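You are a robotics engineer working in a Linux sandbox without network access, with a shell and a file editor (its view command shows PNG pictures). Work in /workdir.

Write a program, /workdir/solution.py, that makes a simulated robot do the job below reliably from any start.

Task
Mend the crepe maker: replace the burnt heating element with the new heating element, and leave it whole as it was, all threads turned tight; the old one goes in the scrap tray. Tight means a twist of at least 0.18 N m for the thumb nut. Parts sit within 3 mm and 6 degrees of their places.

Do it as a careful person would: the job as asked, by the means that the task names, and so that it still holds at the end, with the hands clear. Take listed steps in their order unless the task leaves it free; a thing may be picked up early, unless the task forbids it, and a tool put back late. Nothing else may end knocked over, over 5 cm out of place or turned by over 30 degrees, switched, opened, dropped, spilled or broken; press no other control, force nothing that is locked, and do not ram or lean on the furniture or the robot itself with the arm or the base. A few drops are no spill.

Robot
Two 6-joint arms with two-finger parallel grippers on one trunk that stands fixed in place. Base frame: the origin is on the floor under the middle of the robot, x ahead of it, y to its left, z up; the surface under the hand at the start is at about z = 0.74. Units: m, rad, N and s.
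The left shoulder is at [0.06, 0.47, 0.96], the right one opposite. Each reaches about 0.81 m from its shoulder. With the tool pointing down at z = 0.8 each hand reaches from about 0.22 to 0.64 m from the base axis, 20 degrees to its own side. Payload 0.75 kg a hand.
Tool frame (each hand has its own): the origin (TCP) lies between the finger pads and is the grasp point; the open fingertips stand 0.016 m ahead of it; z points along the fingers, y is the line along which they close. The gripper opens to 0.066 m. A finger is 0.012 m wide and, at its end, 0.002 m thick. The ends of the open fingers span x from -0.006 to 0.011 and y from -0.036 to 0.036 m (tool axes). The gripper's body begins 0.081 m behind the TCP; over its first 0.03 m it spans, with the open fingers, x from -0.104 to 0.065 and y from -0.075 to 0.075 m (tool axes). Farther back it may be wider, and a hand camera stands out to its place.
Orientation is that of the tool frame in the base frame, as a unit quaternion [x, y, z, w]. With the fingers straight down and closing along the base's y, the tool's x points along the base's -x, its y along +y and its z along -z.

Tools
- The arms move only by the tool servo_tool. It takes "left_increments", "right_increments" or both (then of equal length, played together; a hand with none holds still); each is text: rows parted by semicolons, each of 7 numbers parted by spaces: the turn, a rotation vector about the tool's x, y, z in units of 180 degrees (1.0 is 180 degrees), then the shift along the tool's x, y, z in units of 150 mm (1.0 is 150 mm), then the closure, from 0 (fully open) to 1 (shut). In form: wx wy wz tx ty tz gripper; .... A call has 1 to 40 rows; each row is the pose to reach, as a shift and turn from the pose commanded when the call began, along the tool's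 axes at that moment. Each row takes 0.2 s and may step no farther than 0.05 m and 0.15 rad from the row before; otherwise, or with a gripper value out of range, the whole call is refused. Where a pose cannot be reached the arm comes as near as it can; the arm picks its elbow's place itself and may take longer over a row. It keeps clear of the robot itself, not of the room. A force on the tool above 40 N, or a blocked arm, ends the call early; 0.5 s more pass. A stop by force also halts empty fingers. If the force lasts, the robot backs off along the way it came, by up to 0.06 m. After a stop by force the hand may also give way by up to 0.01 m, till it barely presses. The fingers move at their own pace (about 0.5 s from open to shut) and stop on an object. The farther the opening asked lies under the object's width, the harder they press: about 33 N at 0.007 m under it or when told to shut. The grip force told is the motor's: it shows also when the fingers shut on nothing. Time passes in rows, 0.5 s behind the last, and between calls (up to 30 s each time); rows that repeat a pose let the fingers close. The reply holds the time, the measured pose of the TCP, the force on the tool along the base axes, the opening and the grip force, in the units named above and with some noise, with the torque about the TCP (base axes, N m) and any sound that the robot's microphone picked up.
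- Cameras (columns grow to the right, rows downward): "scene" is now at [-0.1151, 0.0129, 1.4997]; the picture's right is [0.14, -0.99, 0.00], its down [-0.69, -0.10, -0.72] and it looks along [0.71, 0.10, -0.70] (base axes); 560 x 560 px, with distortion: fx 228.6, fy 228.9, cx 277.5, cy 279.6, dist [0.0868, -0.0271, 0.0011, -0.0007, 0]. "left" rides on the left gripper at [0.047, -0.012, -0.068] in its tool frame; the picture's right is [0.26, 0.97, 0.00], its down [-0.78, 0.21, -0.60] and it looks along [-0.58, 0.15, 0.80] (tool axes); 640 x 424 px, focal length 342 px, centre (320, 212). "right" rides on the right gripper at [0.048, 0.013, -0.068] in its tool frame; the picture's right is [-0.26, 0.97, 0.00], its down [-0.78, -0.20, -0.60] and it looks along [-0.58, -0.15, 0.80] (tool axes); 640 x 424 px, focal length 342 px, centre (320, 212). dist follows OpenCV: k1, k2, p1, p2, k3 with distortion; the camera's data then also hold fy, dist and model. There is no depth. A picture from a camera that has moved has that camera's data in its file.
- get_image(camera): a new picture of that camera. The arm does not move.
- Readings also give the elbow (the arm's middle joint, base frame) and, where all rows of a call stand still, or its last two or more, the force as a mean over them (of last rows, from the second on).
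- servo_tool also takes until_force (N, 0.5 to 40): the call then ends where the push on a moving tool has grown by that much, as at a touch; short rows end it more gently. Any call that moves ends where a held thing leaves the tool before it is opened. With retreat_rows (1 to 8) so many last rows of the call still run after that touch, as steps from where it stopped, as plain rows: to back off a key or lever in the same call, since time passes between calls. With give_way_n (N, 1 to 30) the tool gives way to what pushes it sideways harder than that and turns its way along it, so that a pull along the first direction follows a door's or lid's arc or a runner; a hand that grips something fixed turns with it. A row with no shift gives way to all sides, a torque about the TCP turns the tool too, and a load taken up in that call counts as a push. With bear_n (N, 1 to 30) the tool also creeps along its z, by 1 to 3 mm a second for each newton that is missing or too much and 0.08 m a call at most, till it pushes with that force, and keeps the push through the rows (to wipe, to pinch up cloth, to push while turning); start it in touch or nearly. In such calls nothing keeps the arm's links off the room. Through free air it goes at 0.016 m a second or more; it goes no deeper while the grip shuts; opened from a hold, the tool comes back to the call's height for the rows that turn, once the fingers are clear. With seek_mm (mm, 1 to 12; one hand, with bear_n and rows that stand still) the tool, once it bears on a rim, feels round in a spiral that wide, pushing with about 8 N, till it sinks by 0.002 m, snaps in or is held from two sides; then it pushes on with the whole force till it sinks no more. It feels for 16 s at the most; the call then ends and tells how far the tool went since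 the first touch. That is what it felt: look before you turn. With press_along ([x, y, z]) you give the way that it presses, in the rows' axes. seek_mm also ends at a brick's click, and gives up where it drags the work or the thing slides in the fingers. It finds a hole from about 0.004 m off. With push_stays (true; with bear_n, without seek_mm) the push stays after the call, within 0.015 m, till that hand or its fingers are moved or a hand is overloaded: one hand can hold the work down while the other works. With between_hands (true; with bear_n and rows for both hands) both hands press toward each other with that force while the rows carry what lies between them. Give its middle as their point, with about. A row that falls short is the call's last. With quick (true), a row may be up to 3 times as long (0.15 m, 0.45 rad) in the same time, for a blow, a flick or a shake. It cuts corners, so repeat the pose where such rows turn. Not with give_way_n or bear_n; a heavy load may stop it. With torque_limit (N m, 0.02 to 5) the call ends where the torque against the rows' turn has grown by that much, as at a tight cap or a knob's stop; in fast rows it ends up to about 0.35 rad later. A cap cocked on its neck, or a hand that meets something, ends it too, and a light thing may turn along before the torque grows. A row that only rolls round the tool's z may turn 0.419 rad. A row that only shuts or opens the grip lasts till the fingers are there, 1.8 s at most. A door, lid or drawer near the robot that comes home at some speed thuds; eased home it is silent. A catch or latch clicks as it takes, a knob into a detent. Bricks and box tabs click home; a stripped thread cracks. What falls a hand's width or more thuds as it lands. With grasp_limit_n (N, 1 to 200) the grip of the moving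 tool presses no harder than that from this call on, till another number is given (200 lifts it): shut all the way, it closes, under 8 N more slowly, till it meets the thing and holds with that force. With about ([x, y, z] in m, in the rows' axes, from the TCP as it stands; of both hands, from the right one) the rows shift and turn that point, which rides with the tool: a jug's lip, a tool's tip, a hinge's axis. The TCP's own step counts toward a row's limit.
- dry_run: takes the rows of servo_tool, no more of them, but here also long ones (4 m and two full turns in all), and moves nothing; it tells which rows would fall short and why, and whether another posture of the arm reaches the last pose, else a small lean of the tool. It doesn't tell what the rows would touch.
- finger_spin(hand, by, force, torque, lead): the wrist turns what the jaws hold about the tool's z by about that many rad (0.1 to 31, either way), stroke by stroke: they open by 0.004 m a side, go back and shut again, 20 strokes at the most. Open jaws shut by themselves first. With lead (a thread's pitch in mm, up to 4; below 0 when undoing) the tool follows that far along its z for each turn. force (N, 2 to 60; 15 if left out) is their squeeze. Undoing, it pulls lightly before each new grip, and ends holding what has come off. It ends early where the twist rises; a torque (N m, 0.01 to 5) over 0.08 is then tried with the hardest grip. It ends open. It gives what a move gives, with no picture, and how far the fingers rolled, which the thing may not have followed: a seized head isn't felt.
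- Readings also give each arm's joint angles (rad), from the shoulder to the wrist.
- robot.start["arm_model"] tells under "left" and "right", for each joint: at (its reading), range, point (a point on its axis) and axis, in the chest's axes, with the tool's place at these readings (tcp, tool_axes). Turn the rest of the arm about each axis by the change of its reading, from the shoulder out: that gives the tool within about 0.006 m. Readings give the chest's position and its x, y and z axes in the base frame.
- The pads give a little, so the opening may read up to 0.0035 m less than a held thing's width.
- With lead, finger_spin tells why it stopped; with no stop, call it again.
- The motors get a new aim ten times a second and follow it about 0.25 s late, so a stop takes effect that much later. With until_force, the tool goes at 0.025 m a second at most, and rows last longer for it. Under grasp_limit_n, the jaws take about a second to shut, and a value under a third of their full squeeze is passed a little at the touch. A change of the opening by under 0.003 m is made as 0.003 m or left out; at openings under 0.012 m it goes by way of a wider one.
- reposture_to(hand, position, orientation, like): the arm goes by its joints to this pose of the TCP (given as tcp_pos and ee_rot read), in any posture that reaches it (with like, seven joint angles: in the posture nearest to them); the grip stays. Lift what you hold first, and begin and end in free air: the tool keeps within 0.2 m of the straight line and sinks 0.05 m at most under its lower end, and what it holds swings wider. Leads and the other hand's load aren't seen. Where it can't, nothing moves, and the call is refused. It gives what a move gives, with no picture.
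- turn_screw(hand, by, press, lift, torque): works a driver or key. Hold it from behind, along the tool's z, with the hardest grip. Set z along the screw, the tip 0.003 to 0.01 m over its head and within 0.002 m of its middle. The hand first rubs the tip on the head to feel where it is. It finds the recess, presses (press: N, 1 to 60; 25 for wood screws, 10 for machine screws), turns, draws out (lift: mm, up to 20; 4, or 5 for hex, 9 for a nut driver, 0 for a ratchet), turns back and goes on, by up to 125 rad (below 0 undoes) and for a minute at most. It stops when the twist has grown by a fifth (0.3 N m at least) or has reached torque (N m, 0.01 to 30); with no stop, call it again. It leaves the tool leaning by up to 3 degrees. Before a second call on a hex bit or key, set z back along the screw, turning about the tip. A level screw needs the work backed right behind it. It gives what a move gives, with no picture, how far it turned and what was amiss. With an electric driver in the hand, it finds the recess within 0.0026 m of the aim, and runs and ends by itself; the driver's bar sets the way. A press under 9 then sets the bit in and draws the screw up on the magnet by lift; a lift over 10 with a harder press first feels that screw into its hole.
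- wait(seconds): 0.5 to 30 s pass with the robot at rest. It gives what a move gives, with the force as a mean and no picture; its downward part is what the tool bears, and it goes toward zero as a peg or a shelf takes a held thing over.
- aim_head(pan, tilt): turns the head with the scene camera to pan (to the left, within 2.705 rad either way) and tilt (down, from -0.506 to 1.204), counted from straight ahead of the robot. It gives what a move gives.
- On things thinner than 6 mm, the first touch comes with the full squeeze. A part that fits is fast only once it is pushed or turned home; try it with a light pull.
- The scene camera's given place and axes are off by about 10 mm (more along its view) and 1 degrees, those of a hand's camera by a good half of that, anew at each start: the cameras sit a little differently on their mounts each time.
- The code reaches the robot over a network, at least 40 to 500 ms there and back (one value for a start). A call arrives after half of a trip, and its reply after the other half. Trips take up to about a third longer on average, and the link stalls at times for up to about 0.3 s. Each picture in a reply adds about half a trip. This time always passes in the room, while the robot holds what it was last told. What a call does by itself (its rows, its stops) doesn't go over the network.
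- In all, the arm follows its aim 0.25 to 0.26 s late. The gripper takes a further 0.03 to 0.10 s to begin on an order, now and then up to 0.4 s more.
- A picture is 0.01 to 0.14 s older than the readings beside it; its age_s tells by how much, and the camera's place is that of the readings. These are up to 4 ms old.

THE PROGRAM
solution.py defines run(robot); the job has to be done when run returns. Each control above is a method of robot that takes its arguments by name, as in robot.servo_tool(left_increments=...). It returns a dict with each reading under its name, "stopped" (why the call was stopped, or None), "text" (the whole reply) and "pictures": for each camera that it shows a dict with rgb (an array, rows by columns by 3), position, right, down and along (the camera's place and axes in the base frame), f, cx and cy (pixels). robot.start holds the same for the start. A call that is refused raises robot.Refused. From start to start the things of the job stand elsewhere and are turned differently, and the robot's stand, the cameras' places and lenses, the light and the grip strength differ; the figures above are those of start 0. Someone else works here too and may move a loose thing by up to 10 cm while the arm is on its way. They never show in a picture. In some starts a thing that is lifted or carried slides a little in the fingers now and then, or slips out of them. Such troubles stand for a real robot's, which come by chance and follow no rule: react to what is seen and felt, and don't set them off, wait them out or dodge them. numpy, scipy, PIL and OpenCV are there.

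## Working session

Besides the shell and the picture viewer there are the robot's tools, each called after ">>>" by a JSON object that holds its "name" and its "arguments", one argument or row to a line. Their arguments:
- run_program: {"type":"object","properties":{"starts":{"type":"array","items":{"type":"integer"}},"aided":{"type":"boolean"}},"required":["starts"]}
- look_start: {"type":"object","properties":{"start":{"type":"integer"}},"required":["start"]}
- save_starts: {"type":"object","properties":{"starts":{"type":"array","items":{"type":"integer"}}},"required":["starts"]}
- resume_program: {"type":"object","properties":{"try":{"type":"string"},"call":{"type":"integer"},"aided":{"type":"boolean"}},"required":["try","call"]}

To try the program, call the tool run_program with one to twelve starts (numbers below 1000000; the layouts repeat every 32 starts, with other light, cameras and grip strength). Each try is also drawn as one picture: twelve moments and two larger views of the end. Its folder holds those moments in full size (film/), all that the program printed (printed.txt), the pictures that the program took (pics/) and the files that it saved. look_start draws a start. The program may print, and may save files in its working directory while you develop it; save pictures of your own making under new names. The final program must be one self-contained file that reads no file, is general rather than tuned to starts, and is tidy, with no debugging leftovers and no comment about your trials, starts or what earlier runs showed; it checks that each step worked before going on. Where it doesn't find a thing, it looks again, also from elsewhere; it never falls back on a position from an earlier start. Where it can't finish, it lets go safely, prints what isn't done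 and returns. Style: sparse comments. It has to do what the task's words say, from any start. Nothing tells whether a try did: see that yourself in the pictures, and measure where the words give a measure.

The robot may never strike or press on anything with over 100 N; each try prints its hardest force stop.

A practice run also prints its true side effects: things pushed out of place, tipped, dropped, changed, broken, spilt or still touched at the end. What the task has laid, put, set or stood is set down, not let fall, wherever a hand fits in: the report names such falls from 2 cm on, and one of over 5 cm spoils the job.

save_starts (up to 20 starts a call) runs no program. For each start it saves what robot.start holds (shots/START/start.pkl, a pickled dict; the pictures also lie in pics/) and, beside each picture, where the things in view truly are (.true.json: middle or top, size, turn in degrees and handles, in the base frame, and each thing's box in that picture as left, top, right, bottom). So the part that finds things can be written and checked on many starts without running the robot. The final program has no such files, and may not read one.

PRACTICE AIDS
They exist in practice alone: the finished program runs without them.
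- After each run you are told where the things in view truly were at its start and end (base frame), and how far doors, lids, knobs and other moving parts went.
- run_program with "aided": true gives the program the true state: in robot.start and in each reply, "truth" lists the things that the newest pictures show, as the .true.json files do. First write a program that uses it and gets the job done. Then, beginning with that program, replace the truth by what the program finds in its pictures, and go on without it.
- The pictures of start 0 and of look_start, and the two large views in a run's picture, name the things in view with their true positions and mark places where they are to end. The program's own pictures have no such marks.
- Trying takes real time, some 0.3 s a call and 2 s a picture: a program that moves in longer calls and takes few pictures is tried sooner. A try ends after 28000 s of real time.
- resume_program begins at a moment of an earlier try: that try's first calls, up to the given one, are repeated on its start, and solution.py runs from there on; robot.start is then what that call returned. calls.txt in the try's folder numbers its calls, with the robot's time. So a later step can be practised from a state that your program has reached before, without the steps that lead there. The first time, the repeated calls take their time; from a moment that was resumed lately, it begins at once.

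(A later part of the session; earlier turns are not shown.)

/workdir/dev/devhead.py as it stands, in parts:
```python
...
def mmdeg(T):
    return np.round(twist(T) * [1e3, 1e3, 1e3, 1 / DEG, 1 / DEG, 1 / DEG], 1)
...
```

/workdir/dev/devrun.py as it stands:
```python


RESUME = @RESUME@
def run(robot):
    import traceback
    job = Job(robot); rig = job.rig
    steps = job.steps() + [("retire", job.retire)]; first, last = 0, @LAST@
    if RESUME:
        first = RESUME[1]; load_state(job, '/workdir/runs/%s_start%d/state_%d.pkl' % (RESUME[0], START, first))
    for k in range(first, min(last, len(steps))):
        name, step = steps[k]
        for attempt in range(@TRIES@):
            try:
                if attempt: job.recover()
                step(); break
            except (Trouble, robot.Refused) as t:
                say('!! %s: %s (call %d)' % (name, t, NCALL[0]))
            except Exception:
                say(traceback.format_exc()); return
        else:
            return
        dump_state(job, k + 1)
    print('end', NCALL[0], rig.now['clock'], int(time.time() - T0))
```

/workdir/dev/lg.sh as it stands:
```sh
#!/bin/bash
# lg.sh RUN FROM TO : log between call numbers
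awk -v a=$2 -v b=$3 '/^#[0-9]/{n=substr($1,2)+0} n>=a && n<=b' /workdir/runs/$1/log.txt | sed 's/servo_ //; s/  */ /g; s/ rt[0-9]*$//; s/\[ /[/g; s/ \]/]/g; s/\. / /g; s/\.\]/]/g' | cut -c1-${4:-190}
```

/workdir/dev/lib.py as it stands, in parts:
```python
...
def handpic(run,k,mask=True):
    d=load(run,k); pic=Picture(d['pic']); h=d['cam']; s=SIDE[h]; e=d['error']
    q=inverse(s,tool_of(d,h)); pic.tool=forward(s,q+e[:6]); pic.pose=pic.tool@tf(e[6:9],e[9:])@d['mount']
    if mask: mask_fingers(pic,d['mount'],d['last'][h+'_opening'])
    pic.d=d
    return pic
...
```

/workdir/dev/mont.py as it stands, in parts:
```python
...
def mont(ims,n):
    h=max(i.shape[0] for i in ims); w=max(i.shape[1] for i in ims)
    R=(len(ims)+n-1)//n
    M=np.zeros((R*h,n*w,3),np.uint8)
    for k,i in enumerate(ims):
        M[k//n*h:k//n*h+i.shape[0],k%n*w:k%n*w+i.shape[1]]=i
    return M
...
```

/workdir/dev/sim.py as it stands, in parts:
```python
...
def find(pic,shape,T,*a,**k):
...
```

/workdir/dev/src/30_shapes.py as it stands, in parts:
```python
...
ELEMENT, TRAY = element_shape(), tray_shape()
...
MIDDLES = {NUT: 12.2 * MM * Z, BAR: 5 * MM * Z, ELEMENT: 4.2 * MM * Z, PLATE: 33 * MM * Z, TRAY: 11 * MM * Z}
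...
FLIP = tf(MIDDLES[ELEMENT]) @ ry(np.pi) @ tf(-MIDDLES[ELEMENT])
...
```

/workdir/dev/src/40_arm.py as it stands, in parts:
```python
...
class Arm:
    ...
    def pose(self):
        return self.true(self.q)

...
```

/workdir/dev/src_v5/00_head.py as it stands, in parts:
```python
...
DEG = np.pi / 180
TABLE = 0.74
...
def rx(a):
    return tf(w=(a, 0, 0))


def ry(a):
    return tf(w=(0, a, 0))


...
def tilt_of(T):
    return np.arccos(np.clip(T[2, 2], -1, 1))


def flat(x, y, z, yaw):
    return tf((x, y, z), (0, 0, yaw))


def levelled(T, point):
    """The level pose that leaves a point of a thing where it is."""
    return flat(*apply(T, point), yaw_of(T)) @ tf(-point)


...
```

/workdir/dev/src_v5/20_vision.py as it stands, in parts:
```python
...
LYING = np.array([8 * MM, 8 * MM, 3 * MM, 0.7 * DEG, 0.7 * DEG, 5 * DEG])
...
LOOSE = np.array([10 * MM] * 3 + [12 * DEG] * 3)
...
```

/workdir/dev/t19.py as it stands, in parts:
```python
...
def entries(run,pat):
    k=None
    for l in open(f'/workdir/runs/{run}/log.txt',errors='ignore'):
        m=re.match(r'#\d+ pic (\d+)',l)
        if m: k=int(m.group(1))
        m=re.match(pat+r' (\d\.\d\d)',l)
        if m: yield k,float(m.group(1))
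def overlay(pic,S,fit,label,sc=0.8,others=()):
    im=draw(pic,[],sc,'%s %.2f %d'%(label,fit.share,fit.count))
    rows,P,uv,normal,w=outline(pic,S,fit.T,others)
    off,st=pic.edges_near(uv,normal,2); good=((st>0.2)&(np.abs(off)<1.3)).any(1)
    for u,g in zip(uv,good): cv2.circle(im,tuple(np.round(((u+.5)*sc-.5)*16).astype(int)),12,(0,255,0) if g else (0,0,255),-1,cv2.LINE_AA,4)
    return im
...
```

>>> {"name": "run_program", "arguments": {
  "starts": [118,121,127,129,123,124,125,114,130,103,108,112],
  "aided": true
}}

```text
start 118: the program ran to its end; ended at 1571 s after 780 calls; force stops 0; side effects: none; picture: runs/018_start118/film.png
truly, at the start (base frame, m): crepe maker housing middle [0.473, 0.13, 0.801], turned -87.0 degrees; heating element middle [0.332, -0.141, 0.752], turned 169.0 degrees; crepe plate middle [0.473, 0.13, 0.834], turned -87.0 degrees; thumb nut middle [0.467, 0.26, 0.858], turned -87.0 degrees; thumb nut middle [0.48, 0.001, 0.858], turned -87.0 degrees; maker scrap top [0.55, -0.22, 0.744], turned -90.0 degrees; scrap tray middle [0.55, -0.22, 0.751], turned -90.0 degrees
truly, at the end (base frame, m): crepe maker housing middle [0.474, 0.134, 0.801], turned -87.0 degrees; crepe plate middle [0.474, 0.134, 0.834], turned -86.0 degrees; thumb nut middle [0.466, 0.264, 0.858], turned 72.0 degrees; thumb nut middle [0.482, 0.004, 0.858], turned -130.0 degrees; burnt heating element middle [0.558, -0.219, 0.756], turned -165.0 degrees; maker scrap top [0.55, -0.22, 0.744], turned -90.0 degrees; strawberry crepe roll middle [0.315, -1.015, 0.75], turned 0.0 degrees
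!! lay the new element ready: the new element is not where it was (call 58)
!! lay the new element ready: a move was cut short (out of reach) (call 81)
there is no place within reach for the new element
!! FLIPPED False 265
!! FLIPPED True 292
!! RIGHTED 345
!! FUMBLE plate right 0
!! put the plate back: the plate has slipped out of the fingers (call 502)
end 780 1571.2 6810

start 121: the program ran to its end; ended at 1290 s after 642 calls; force stops 0; side effects: none; picture: runs/018_start121/film.png
truly, at the start (base frame, m): crepe maker housing middle [0.453, 0.203, 0.801], turned -119.0 degrees; heating element middle [0.362, -0.319, 0.752], turned 52.0 degrees; crepe plate middle [0.453, 0.203, 0.834], turned -119.0 degrees; thumb nut middle [0.515, 0.317, 0.858], turned -119.0 degrees; thumb nut middle [0.391, 0.089, 0.858], turned -119.0 degrees; maker scrap top [0.6, -0.27, 0.744], turned -90.0 degrees; scrap tray middle [0.6, -0.27, 0.751], turned -90.0 degrees; leaflet middle [0.761, 0.097, 0.873], turned -90.0 degrees
truly, at the end (base frame, m): crepe maker housing middle [0.436, 0.213, 0.801], turned -120.0 degrees; crepe plate middle [0.436, 0.213, 0.834], turned -120.0 degrees; thumb nut middle [0.502, 0.325, 0.858], turned 61.0 degrees; thumb nut middle [0.371, 0.1, 0.858], turned -157.0 degrees; burnt heating element middle [0.606, -0.265, 0.756], turned -134.0 degrees; maker scrap top [0.6, -0.27, 0.744], turned -90.0 degrees
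!! FLIPPED False 221
!! FLIPPED True 249
!! REYAWED
!! RIGHTED 316
end 642 1289.9 5521

start 127: the program ran to its end; ended at 1448 s after 770 calls; force stops 0; side effects: none; picture: runs/018_start127/film.png
truly, at the start (base frame, m): crepe maker housing middle [0.555, 0.282, 0.801], turned -120.0 degrees; heating element middle [0.429, -0.1, 0.752], turned -173.0 degrees; crepe plate middle [0.555, 0.282, 0.834], turned -120.0 degrees; thumb nut middle [0.621, 0.394, 0.858], turned -120.0 degrees; thumb nut middle [0.49, 0.17, 0.858], turned -120.0 degrees; maker scrap top [0.7, -0.17, 0.744], turned -90.0 degrees
truly, at the end (base frame, m): crepe maker housing middle [0.538, 0.257, 0.801], turned -121.0 degrees; crepe plate middle [0.538, 0.257, 0.834], turned -120.0 degrees; thumb nut middle [0.604, 0.369, 0.858], turned 112.0 degrees; thumb nut middle [0.472, 0.145, 0.858], turned 179.0 degrees; burnt heating element middle [0.689, -0.163, 0.756], turned -75.0 degrees; maker scrap top [0.7, -0.17, 0.744], turned -90.0 degrees; strawberry crepe roll middle [0.465, -0.965, 0.75], turned 0.0 degrees
!! FLIPPED False 219
!! flip failed the burnt element has slipped out of the fingers
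!! REYAWED
!! righting: the fingers have come down on something (call 253)
!! RIGHTED 287
!! put the plate back: the plate has slipped out of the fingers (call 428)
end 770 1447.5 6211

start 129: the program ran to its end; ended at 1684 s after 806 calls; force stops 0; side effects: none; picture: runs/018_start129/film.png
truly, at the start (base frame, m): crepe maker housing middle [0.485, 0.096, 0.801], turned -74.0 degrees; heating element middle [0.423, -0.226, 0.752], turned -4.0 degrees; crepe plate middle [0.485, 0.096, 0.834], turned -74.0 degrees; thumb nut middle [0.449, 0.221, 0.858], turned -74.0 degrees; thumb nut middle [0.521, -0.029, 0.858], turned -74.0 degrees; maker scrap top [0.65, -0.32, 0.744], turned -90.0 degrees
truly, at the end (base frame, m): crepe maker housing middle [0.49, 0.131, 0.801], turned -69.0 degrees; crepe plate middle [0.49, 0.13, 0.834], turned -69.0 degrees; thumb nut middle [0.444, 0.252, 0.858], turned 106.0 degrees; thumb nut middle [0.536, 0.009, 0.858], turned -140.0 degrees; burnt heating element middle [0.661, -0.317, 0.756], turned -120.0 degrees; maker scrap top [0.65, -0.32, 0.744], turned -90.0 degrees
!! lay the new element ready: the new element has slipped out of the fingers (call 49)
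!! take the clamp bar off: the clamp bar is out of reach (call 242)
!! take the clamp bar off: the clamp bar is out of reach (call 248)
!! take the clamp bar off: the clamp bar is out of reach (call 253)
!! take the clamp bar off: the clamp bar is out of reach (call 258)
!! take the clamp bar off: the clamp bar is out of reach (call 263)
!! FLIPPED False 286
!! FLIPPED True 313
!! REYAWED
!! RIGHTED 379
!! plug the new element in: the new element has slipped out of the fingers (call 388)
!! FUMBLE plate right 6
!! put the plate back: the plate has slipped out of the fingers (call 537)
end 806 1684.3 7077

start 123: the program ran to its end; ended at 1448 s after 725 calls; force stops 0; side effects: none; picture: runs/018_start123/film.png
truly, at the start (base frame, m): crepe maker housing middle [0.455, 0.15, 0.801], turned -74.0 degrees; heating element middle [0.358, -0.363, 0.752], turned -123.0 degrees; crepe plate middle [0.455, 0.15, 0.834], turned -74.0 degrees; thumb nut middle [0.419, 0.275, 0.858], turned -74.0 degrees; thumb nut middle [0.491, 0.025, 0.858], turned -74.0 degrees; maker scrap top [0.6, -0.27, 0.744], turned -90.0 degrees; scrap tray middle [0.6, -0.27, 0.751], turned -90.0 degrees
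truly, at the end (base frame, m): crepe maker housing middle [0.448, 0.173, 0.801], turned -73.0 degrees; crepe plate middle [0.447, 0.172, 0.834], turned -73.0 degrees; thumb nut middle [0.41, 0.298, 0.858], turned 93.0 degrees; thumb nut middle [0.486, 0.049, 0.858], turned -120.0 degrees; burnt heating element middle [0.604, -0.264, 0.756], turned -134.0 degrees; maker scrap top [0.6, -0.27, 0.744], turned -90.0 degrees
!! take the clamp bar off: the clamp bar is out of reach (call 221)
!! FLIPPED False 255
!! FLIPPED True 285
!! righting: the burnt element is out of reach (call 289)
!! RIGHTED 310
!! put the clamp bar back: the clamp bar has slipped out of the fingers (call 342)
!! screw the inner thumb nut tight: the inner thumb nut has slipped out of the fingers (call 397)
!! screw the inner thumb nut tight: the inner thumb nut has slipped out of the fingers (call 410)
end 725 1448.4 6018

start 124: the program ran to its end; ended at 1234 s after 613 calls; force stops 0; side effects: none; picture: runs/018_start124/film.png
truly, at the start (base frame, m): crepe maker housing middle [0.487, 0.237, 0.801], turned -76.0 degrees; heating element middle [0.341, -0.221, 0.752], turned 168.0 degrees; crepe plate middle [0.487, 0.237, 0.834], turned -76.0 degrees; thumb nut middle [0.455, 0.363, 0.858], turned -76.0 degrees; thumb nut middle [0.519, 0.111, 0.858], turned -76.0 degrees; maker scrap top [0.6, -0.17, 0.744], turned -90.0 degrees; scrap tray middle [0.6, -0.17, 0.751], turned -90.0 degrees; leaflet middle [0.759, 0.191, 0.873], turned -90.0 degrees
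truly, at the end (base frame, m): crepe maker housing middle [0.482, 0.223, 0.801], turned -76.0 degrees; crepe plate middle [0.482, 0.221, 0.834], turned -76.0 degrees; thumb nut middle [0.451, 0.349, 0.858], turned 98.0 degrees; thumb nut middle [0.513, 0.097, 0.858], turned -136.0 degrees; burnt heating element middle [0.607, -0.165, 0.756], turned -105.0 degrees; maker scrap top [0.6, -0.17, 0.744], turned -90.0 degrees; strawberry crepe roll middle [0.365, -0.965, 0.75], turned 0.0 degrees
!! FLIPPED True 242
!! RIGHTED 277
!! plug the new element in: the new element is not where it was (call 279)
end 613 1234.2 5191

start 125: the program ran to its end; ended at 1343 s after 658 calls; force stops 0; side effects: none; picture: runs/018_start125/film.png
truly, at the start (base frame, m): crepe maker housing middle [0.46, 0.209, 0.801], turned -127.0 degrees; heating element middle [0.366, -0.131, 0.752], turned -151.0 degrees; crepe plate middle [0.46, 0.209, 0.834], turned -127.0 degrees; thumb nut middle [0.538, 0.313, 0.858], turned -127.0 degrees; thumb nut middle [0.382, 0.105, 0.858], turned -127.0 degrees; maker scrap top [0.6, -0.22, 0.744], turned -90.0 degrees; scrap tray middle [0.6, -0.22, 0.751], turned -90.0 degrees
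truly, at the end (base frame, m): crepe maker housing middle [0.456, 0.211, 0.801], turned -127.0 degrees; crepe plate middle [0.456, 0.21, 0.834], turned -127.0 degrees; thumb nut middle [0.535, 0.315, 0.858], turned 13.0 degrees; thumb nut middle [0.377, 0.108, 0.858], turned 159.0 degrees; burnt heating element middle [0.602, -0.214, 0.756], turned -119.0 degrees; maker scrap top [0.6, -0.22, 0.744], turned -90.0 degrees; strawberry crepe roll middle [0.365, -1.015, 0.75], turned 0.0 degrees
!! FLIPPED False 227
!! FLIPPED True 253
!! REYAWED
!! RIGHTED 319
!! FUMBLE plate right 5
!! put the plate back: the plate has slipped out of the fingers (call 458)
end 658 1342.8 5575

start 114: the program ran to its end; ended at 1384 s after 680 calls; force stops 0; side effects: none; picture: runs/018_start114/film.png
truly, at the start (base frame, m): crepe maker housing middle [0.478, 0.224, 0.801], turned -57.0 degrees; heating element middle [0.46, -0.382, 0.752], turned 84.0 degrees; crepe plate middle [0.478, 0.224, 0.834], turned -57.0 degrees; thumb nut middle [0.407, 0.333, 0.858], turned -57.0 degrees; thumb nut middle [0.549, 0.115, 0.858], turned -57.0 degrees; maker scrap top [0.479, -0.107, 0.744], turned -3.0 degrees; scrap tray middle [0.479, -0.107, 0.751], turned -3.0 degrees
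truly, at the end (base frame, m): crepe maker housing middle [0.472, 0.219, 0.801], turned -56.0 degrees; crepe plate middle [0.474, 0.218, 0.834], turned -56.0 degrees; thumb nut middle [0.4, 0.327, 0.858], turned 145.0 degrees; thumb nut middle [0.545, 0.111, 0.858], turned -91.0 degrees; burnt heating element middle [0.493, -0.103, 0.756], turned -152.0 degrees; maker scrap top [0.48, -0.103, 0.744], turned -3.0 degrees
!! take the right thumb nut off: the right thumb nut has slipped out of the fingers (call 136)
!! FLIPPED True 278
!! RIGHTED 329
end 680 1383.6 6041

start 130: the program ran to its end; ended at 1500 s after 622 calls; force stops 0; side effects: none; picture: runs/018_start130/film.png
truly, at the start (base frame, m): crepe maker housing middle [0.465, 0.277, 0.801], turned -125.0 degrees; heating element middle [0.345, -0.206, 0.752], turned 129.0 degrees; crepe plate middle [0.465, 0.277, 0.834], turned -125.0 degrees; thumb nut middle [0.54, 0.383, 0.858], turned -125.0 degrees; thumb nut middle [0.391, 0.17, 0.858], turned -125.0 degrees; maker scrap top [0.6, -0.17, 0.744], turned -90.0 degrees; scrap tray middle [0.6, -0.17, 0.751], turned -90.0 degrees
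truly, at the end (base frame, m): crepe maker housing middle [0.46, 0.279, 0.801], turned -125.0 degrees; crepe plate middle [0.46, 0.28, 0.834], turned -126.0 degrees; thumb nut middle [0.536, 0.385, 0.858], turned 41.0 degrees; thumb nut middle [0.385, 0.173, 0.858], turned 127.0 degrees; burnt heating element middle [0.602, -0.162, 0.756], turned -105.0 degrees; maker scrap top [0.6, -0.17, 0.744], turned -90.0 degrees; strawberry crepe roll middle [0.365, -0.965, 0.75], turned 0.0 degrees
!! lay the new element ready: the new element is not where it was (call 46)
!! FLIPPED False 232
!! FLIPPED True 258
!! RIGHTED 293
end 622 1500.1 6149

start 103: the program ran to its end; ended at 1445 s after 681 calls; force stops 0; side effects: none; picture: runs/018_start103/film.png
truly, at the start (base frame, m): crepe maker housing middle [0.566, 0.249, 0.801], turned -53.0 degrees; heating element middle [0.472, -0.197, 0.752], turned 164.0 degrees; crepe plate middle [0.566, 0.249, 0.834], turned -53.0 degrees; thumb nut middle [0.489, 0.353, 0.858], turned -53.0 degrees; thumb nut middle [0.644, 0.145, 0.858], turned -53.0 degrees; maker scrap top [0.7, -0.32, 0.744], turned -90.0 degrees
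truly, at the end (base frame, m): crepe maker housing middle [0.472, 0.238, 0.801], turned -96.0 degrees; crepe plate middle [0.472, 0.237, 0.834], turned -96.0 degrees; thumb nut middle [0.485, 0.367, 0.858], turned 84.0 degrees; thumb nut middle [0.459, 0.108, 0.858], turned -128.0 degrees; burnt heating element middle [0.652, 0.604, 0.745], turned 59.0 degrees; maker scrap top [0.7, -0.32, 0.744], turned -90.0 degrees; kitchen roll middle [0.907, 0.57, 0.855], turned -90.0 degrees
!! lay the new element ready: the new element is not where it was (call 55)
!! FLIPPED False 257
!! FLIPPED True 287
!! righting: the burnt element is out of reach (call 291)
!! righting: the burnt element is not where it was (call 298)
!! righting: the burnt element is not where it was (call 306)
!! righting: the burnt element is not where it was (call 314)
!! lay the burnt element in the scrap tray: the burnt element is not where it was (call 621)
!! lay the burnt element in the scrap tray: the burnt element is not where it was (call 633)
!! lay the burnt element in the scrap tray: the burnt element is not where it was (call 645)
!! lay the burnt element in the scrap tray: the burnt element is not where it was (call 657)
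!! lay the burnt element in the scrap tray: the burnt element is not where it was (call 669)
!! lay the burnt element in the scrap tray: the burnt element is not where it was (call 681)

start 108: the program ran to its end; ended at 1495 s after 760 calls; force stops 1, the hardest at 40 N; side effects: none; picture: runs/018_start108/film.png
truly, at the start (base frame, m): crepe maker housing middle [0.438, 0.115, 0.801], turned -99.0 degrees; heating element middle [0.343, -0.243, 0.752], turned 121.0 degrees; crepe plate middle [0.438, 0.115, 0.834], turned -99.0 degrees; thumb nut middle [0.459, 0.243, 0.858], turned -99.0 degrees; thumb nut middle [0.417, -0.013, 0.858], turned -99.0 degrees; maker scrap top [0.6, -0.37, 0.744], turned -90.0 degrees; leaflet middle [0.706, 0.01, 0.873], turned -90.0 degrees
truly, at the end (base frame, m): crepe maker housing middle [0.437, 0.136, 0.801], turned -96.0 degrees; crepe plate middle [0.437, 0.135, 0.834], turned -97.0 degrees; thumb nut middle [0.452, 0.265, 0.858], turned 118.0 degrees; thumb nut middle [0.423, 0.006, 0.858], turned -167.0 degrees; burnt heating element middle [0.606, -0.369, 0.756], turned 165.0 degrees; maker scrap top [0.6, -0.37, 0.744], turned -90.0 degrees
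!! pull the burnt element out: the burnt element has slipped out of the fingers (call 221)
!! FLIPPED False 238
!! FLIPPED True 268
!! RIGHTED 310
!! lay the burnt element in the scrap tray: there is no place within reach for the burnt element (call 624)
!! lay the burnt element in the scrap tray: the burnt element is not where it was (call 641)
!! lay the burnt element in the scrap tray: the burnt element has slipped out of the fingers (call 658)
end 760 1495.3 6260

start 112: the program ran to its end; ended at 1383 s after 666 calls; force stops 0; side effects: none; picture: runs/018_start112/film.png
truly, at the start (base frame, m): crepe maker housing middle [0.496, 0.118, 0.801], turned -105.0 degrees; heating element middle [0.423, -0.258, 0.752], turned 68.0 degrees; crepe plate middle [0.496, 0.118, 0.834], turned -105.0 degrees; thumb nut middle [0.53, 0.244, 0.858], turned -105.0 degrees; thumb nut middle [0.462, -0.007, 0.858], turned -105.0 degrees; maker scrap top [0.65, -0.37, 0.744], turned -90.0 degrees
truly, at the end (base frame, m): crepe maker housing middle [0.425, 0.194, 0.801], turned -95.0 degrees; crepe plate middle [0.425, 0.193, 0.834], turned -95.0 degrees; thumb nut middle [0.437, 0.324, 0.858], turned 88.0 degrees; thumb nut middle [0.413, 0.065, 0.858], turned -159.0 degrees; burnt heating element middle [0.683, 0.476, 0.745], turned 29.0 degrees; maker scrap top [0.65, -0.37, 0.744], turned -90.0 degrees; kitchen roll middle [0.857, 0.52, 0.855], turned -90.0 degrees
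!! FLIPPED False 239
!! FLIPPED True 270
!! righting: the burnt element is not where it was (call 293)
!! righting: the burnt element is not where it was (call 301)
!! righting: the burnt element is not where it was (call 309)
!! righting: the burnt element is not where it was (call 317)
!! lay the burnt element in the scrap tray: the burnt element is not where it was (call 606)
!! lay the burnt element in the scrap tray: the burnt element is not where it was (call 618)
!! lay the burnt element in the scrap tray: the burnt element is not where it was (call 630)
!! lay the burnt element in the scrap tray: the burnt element is not where it was (call 642)
!! lay the burnt element in the scrap tray: the burnt element is not where it was (call 654)
!! lay the burnt element in the scrap tray: the burnt element is not where it was (call 666)
```

```bash
cd /workdir/dev; ./lg.sh 018_start112 262 301 120 | grep -E '^(seek|found|spot|\*\*|load)|pic' | awk '/^seek/{if(n++<1)print;next}{n=0;print}' | head -50
```

```text
#262 pic 85 left
load 0.89 249 18 [0 -1 1.8 0.9 -0.2 -0] tilt 1.2
#264 pic 86 left
load 0.70 207 18 [0.3 3.1 0.4 0.7 0.1 -0.2] tilt 108.9
** turn over [670 385 740 -0 -0 -150] [-0.0618 0.8684 1.1223 1.3674 1.0274 1.2552] 
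#266 pic 87 left
load 0.27 116 18 [-3.6 1.2 -1.2 3.9 0.3 0.4] tilt 3.9
load 0.72 231 60 [0.3 10.2 6.4 2.6 5.6 0.3] tilt 6.2
** turned [-8.4, -1.8, 2.7] 0.0398 
** !! FLIPPED True 270
#272 pic 88 left
seek burnt element 0.94 503 shown 1.00 gap 0.6 [672 371 754] tilt 173
#274 pic 89 left
seek burnt element 0.77 373 shown 1.00 gap -7.1 [676 380 746] tilt 173
found burnt element [675.8 379.9 750.6 -167.9 -42.7 0.7]
#276 pic 90 left
spot burnt element 0.92 433 [-7.1 5 -8.7 0.2 -1.1 -0.4]
#282 pic 91 left
load 0.78 299 18 [0.4 0.6 -0.2 -0.3 -0.1 -0.1] tilt 172.8
#284 pic 92 left
load 0.85 327 18 [-0.4 -0 -0.6 -0.3 -0.4 0.2] tilt 174.0
#289 pic 93 left
seek burnt element 0.73 352 shown 1.00 gap 5.4 [685 468 753] tilt 6
#291 pic 94 left
seek burnt element 0.75 359 shown 1.00 gap -0.5 [689 471 743] tilt 3
found burnt element [688.7 471.4 738.5 -0 -0 -147]
#293 pic 95 left
spot burnt element 0.64 395 [3.7 0.7 2.2 -0.4 0 -3.4]
** !! righting: the burnt element is not where it was (call 293)
#297 pic 96 left
seek burnt element 0.91 475 shown 1.00 gap 0.9 [685 468 754] tilt 173
#299 pic 97 left
seek burnt element 0.77 368 shown 1.00 gap -0.3 [688 472 743] tilt 2
found burnt element [688.5 471.8 738.6 -0 -0 -147.2]
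#301 pic 98 left
spot burnt element 0.59 375 [3.8 0.9 1.9 -0.6 0.2 -3.1]
** !! righting: the burnt element is not where it was (call 301)
```

```bash
cd /workdir/dev; ./lg.sh 018_start129 222 272 130 | grep -E '^(seek|found|spot|\*\*|load|parks)|pic|op 2[0-9]' | awk '/^seek/{if(n++<1)print;next}{n=0;print}' | head -60
```

```text
#223 pic 73 left
load 0.96 220 18 [-0.7 0.4 -0.5 0.7 -0.9 -0.1] tilt 0.5
#225 pic 74 left
load 0.97 226 18 [0.4 0.1 0.1 0.1 0.5 0.2] tilt 0.1
#229 pic 75 left
spot clamp bar 0.99 264 [-1.9 -2.8 -2.8 -0.3 -0.3 1.2]
parks {'burnt element': [370.0, 610.0, 90.0], 'clamp bar': [595.0, 415.0, -90.0]}
#231 pic 76 left
spot clamp bar 1.00 226 [0.7 0 -0.4 -0.3 -0.5 0]
#236 pic 77 left
load 0.98 194 18 [0.5 -0.1 0.3 1 -0.6 0.1] tilt 0.8
#238 pic 78 left
load 0.98 193 18 [0.1 0 -0 -0 -0 0] tilt 0.5
#242 pic 79 left
spot clamp bar 1.00 248 [3.2 -3.2 -3 0.5 -0.5 0.1]
parks {'burnt element': [370.0, 610.0, 90.0], 'clamp bar': [595.0, 415.0, -90.0]}
** !! take the clamp bar off: the clamp bar is out of reach (call 242)
#246 pic 80 left
seek clamp bar 1.00 257 shown 1.00 gap -6.5 [591 413 741] tilt 13
#248 pic 81 left
seek clamp bar 1.00 263 shown 1.00 gap -3.9 [590 412 742] tilt 3
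found clamp bar [590 412.3 737 2.1 -2.6 -90.4]
parks {'burnt element': [370.0, 610.0, 90.0], 'clamp bar': [595.0, 415.0, -90.0]}
** !! take the clamp bar off: the clamp bar is out of reach (call 248)
#251 pic 82 left
seek clamp bar 0.99 258 shown 1.00 gap -6.7 [589 410 741] tilt 13
#253 pic 83 left
seek clamp bar 1.00 261 shown 1.00 gap -4.1 [588 409 742] tilt 3
found clamp bar [587.9 408.7 737.4 2 -3.1 -90.4]
parks {'burnt element': [370.0, 610.0, 90.0], 'clamp bar': [595.0, 415.0, -90.0]}
** !! take the clamp bar off: the clamp bar is out of reach (call 253)
#256 pic 84 left
seek clamp bar 1.00 258 shown 1.00 gap -6.0 [589 408 741] tilt 14
#258 pic 85 left
seek clamp bar 1.00 260 shown 1.00 gap -3.8 [588 408 742] tilt 3
found clamp bar [587.8 407.7 737.4 2.1 -2.9 -90.5]
parks {'burnt element': [370.0, 610.0, 90.0], 'clamp bar': [595.0, 415.0, -90.0]}
** !! take the clamp bar off: the clamp bar is out of reach (call 258)
#261 pic 86 left
seek clamp bar 0.98 252 shown 1.00 gap -7.2 [589 408 740] tilt 14
#263 pic 87 left
seek clamp bar 1.00 262 shown 1.00 gap -3.8 [586 407 742] tilt 2
found clamp bar [586 407.3 736.6 -0 -0 -90.7]
parks {'burnt element': [370.0, 610.0, 90.0], 'clamp bar': [595.0, 415.0, -90.0]}
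** !! take the clamp bar off: the clamp bar is out of reach (call 263)
#266 pic 88 left
seek clamp bar 1.00 256 shown 1.00 gap -6.4 [590 408 742] tilt 14
#268 pic 89 left
seek clamp bar 1.00 264 shown 1.00 gap -3.0 [588 407 743] tilt 2
found clamp bar [587.5 407.3 737.7 -0 -0 -90.6]
parks {'burnt element': [370.0, 610.0, 90.0]}
#270 pic 90 left
spot burnt element 0.93 435 [0.5 -0.5 0.1 -0.2 0.1 -0.1]
#272 pic 91 left
spot burnt element 0.96 470 [0.1 -0.2 0.3 -0.2 0.2 -0.2]
```

```bash
cd /workdir/dev; cat > t23.py <<'EOF'
from t19 import *
ims=[]
for run,ks in (('018_start112',(93,94,95)),('018_start103',None)):
    if ks is None:
        ks=[k for k,_ in entries(run,'spot burnt element')][-1:]; ks=[ks[0]-2,ks[0]-1,ks[0]]
    for k in ks:
        pic=handpic(run,k); t=[t for t in pic.d['truth'] if 'burnt' in t['name']][0]; print(k,{a:t[a] for a in ('centre','yaw','tilt')})
        c=np.array(t['centre']); best=None
        fs=[find(pic,ELEMENT,flat(*c[:2],TABLE+.0168,y*DEG)@rx(-7*DEG)@ry(np.pi),LOOSE,(),40) for y in range(0,360,15)]
        b=max(fs,key=lambda f:f.merit); a=max((find(pic,ELEMENT,P,s,(),40) for P in (pic.pose@b.T@FLIP,levelled(pic.pose@b.T@FLIP,MIDDLES[ELEMENT])) for s in (LOOSE,LYING)),key=lambda f:f.merit)
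        print('   up %.2f %d flip %.2f %d'%(a.share,a.merit,b.share,b.merit),mmdeg(pic.pose@b.T),tilt_of(pic.pose@b.T)/DEG)
        ims.append(overlay(pic,ELEMENT,b,'%s %d flipped'%(run[-3:],k),0.8))
cv2.imwrite('/workdir/pics/a.png',mont(ims,3))
EOF
python3 t23.py
```

```text
93 {'centre': [0.683, 0.476, 0.745], 'yaw': 29.0, 'tilt': 173}
   up 0.72 214 flip 0.91 424 [ 685.1  467.6  757.6 -167.4  -44.2    3. ] 172.90080310834978
94 {'centre': [0.683, 0.476, 0.745], 'yaw': 29.0, 'tilt': 173}
   up 0.77 263 flip 0.93 451 [ 685.6  468.   757.  -167.2  -44.2    2.7] 172.72066718761505
95 {'centre': [0.683, 0.476, 0.745], 'yaw': 29.0, 'tilt': 173}
   up 0.66 200 flip 0.94 565 [ 686.   468.3  757.9 -167.4  -44.     2.8] 172.80859369760148
229 {'centre': [0.652, 0.604, 0.745], 'yaw': 59.0, 'tilt': 173}
   up 0.85 390 flip 0.97 555 [ 654.5  607.2  756.8 -150.6  -86.1    5.6] 172.5426736736195
230 {'centre': [0.652, 0.604, 0.745], 'yaw': 59.0, 'tilt': 173}
   up 0.83 339 flip 0.97 525 [ 656.1  606.9  757.1 -151.1  -86.3    5.4] 173.08861544073798
231 {'centre': [0.652, 0.604, 0.745], 'yaw': 59.0, 'tilt': 173}
   up 0.67 243 flip 0.93 630 [ 654.9  606.4  756.4 -151.   -85.8    5.4] 172.78155860382768
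```

View /workdir/pics/a.png

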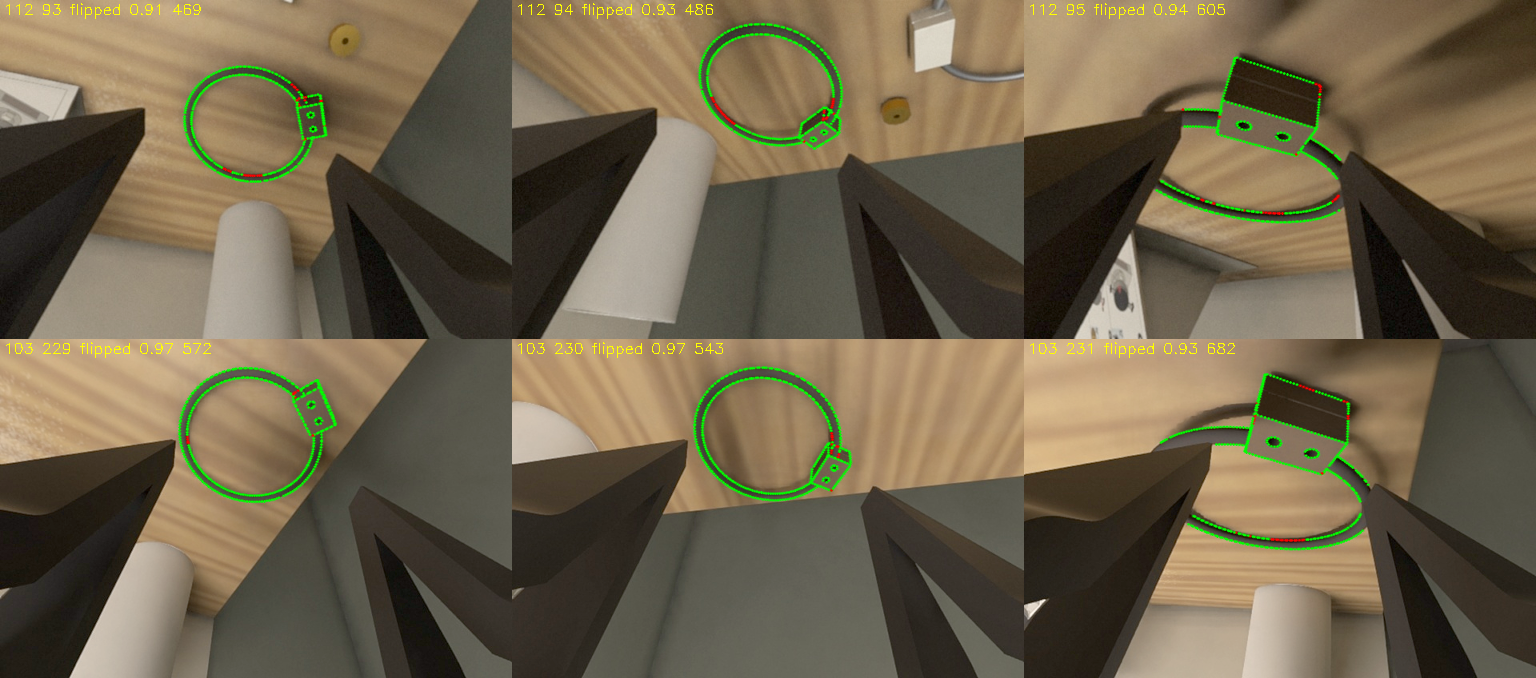

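```bash
cd /workdir/dev; ls; wc -l src/*; cat build.sh buildf.sh
```

```text
ba.py
base0.py
base1.py
build.sh
buildd.sh
buildf.sh
devdrop.py
devflip.py
devhead.py
devrun.py
e.py
ecommon.py
exp.sh
fing.py
fric.py
inner.py
inner2.py
k.py
kerr.py
kerr2.py
kin.py
lay.py
lg.sh
lib.py
mk.pkl
mk.py
mont.py
rep.sh
sim.py
simall.sh
src
src_old
src_v2
src_v3
src_v4
src_v4_bak
src_v5
stiff.py
sub.py
t1.py
t10.py
t11.py
t12.py
t13.py
t14.py
t15.py
t16.py
t17.py
t18.py
t19.py
t2.py
t20.py
t21.py
t22.py
t23.py
t3.py
t4.py
t5.py
t6.py
t7.py
t8.py
t9.py
tab.py
tab2.py
tables.pkl
vm.py
x1.py
z.py
    88 src/00_head.py
    50 src/10_kin.py
   322 src/20_vision.py
   136 src/30_shapes.py
   337 src/40_arm.py
    77 src/45_table.py
   225 src/50_planner.py
   212 src/55_looking.py
   370 src/60_handling.py
   117 src/65_nuts.py
   353 src/70_job.py
    23 src/90_run.py
  2310 total
#!/bin/bash
# usage: build.sh LAST TRIES [RESUME]   e.g. build.sh 99 3 "('020',5)"
cd /workdir/dev
( cat src/[0-8]*.py devhead.py; sed "s/@LAST@/$1/; s/@TRIES@/$2/; s/@RESUME@/${3:-None}/" devrun.py ) > ../solution.py
python3 -m py_compile ../solution.py
#!/bin/bash
# usage: buildf.sh PLATE [RESUME] [LAST]
cd /workdir/dev
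( cat src/[0-8]*.py devhead.py; sed "s/@CHANCE@/0/; s/@PLATE@/$1/; s/@SEED@/1/" devdrop.py; cat devflip.py; sed "s/@LAST@/${3:-99}/; s/@TRIES@/6/; s/@RESUME@/${2:-None}/" devrun.py ) > ../solution.py
python3 -m py_compile ../solution.py
```

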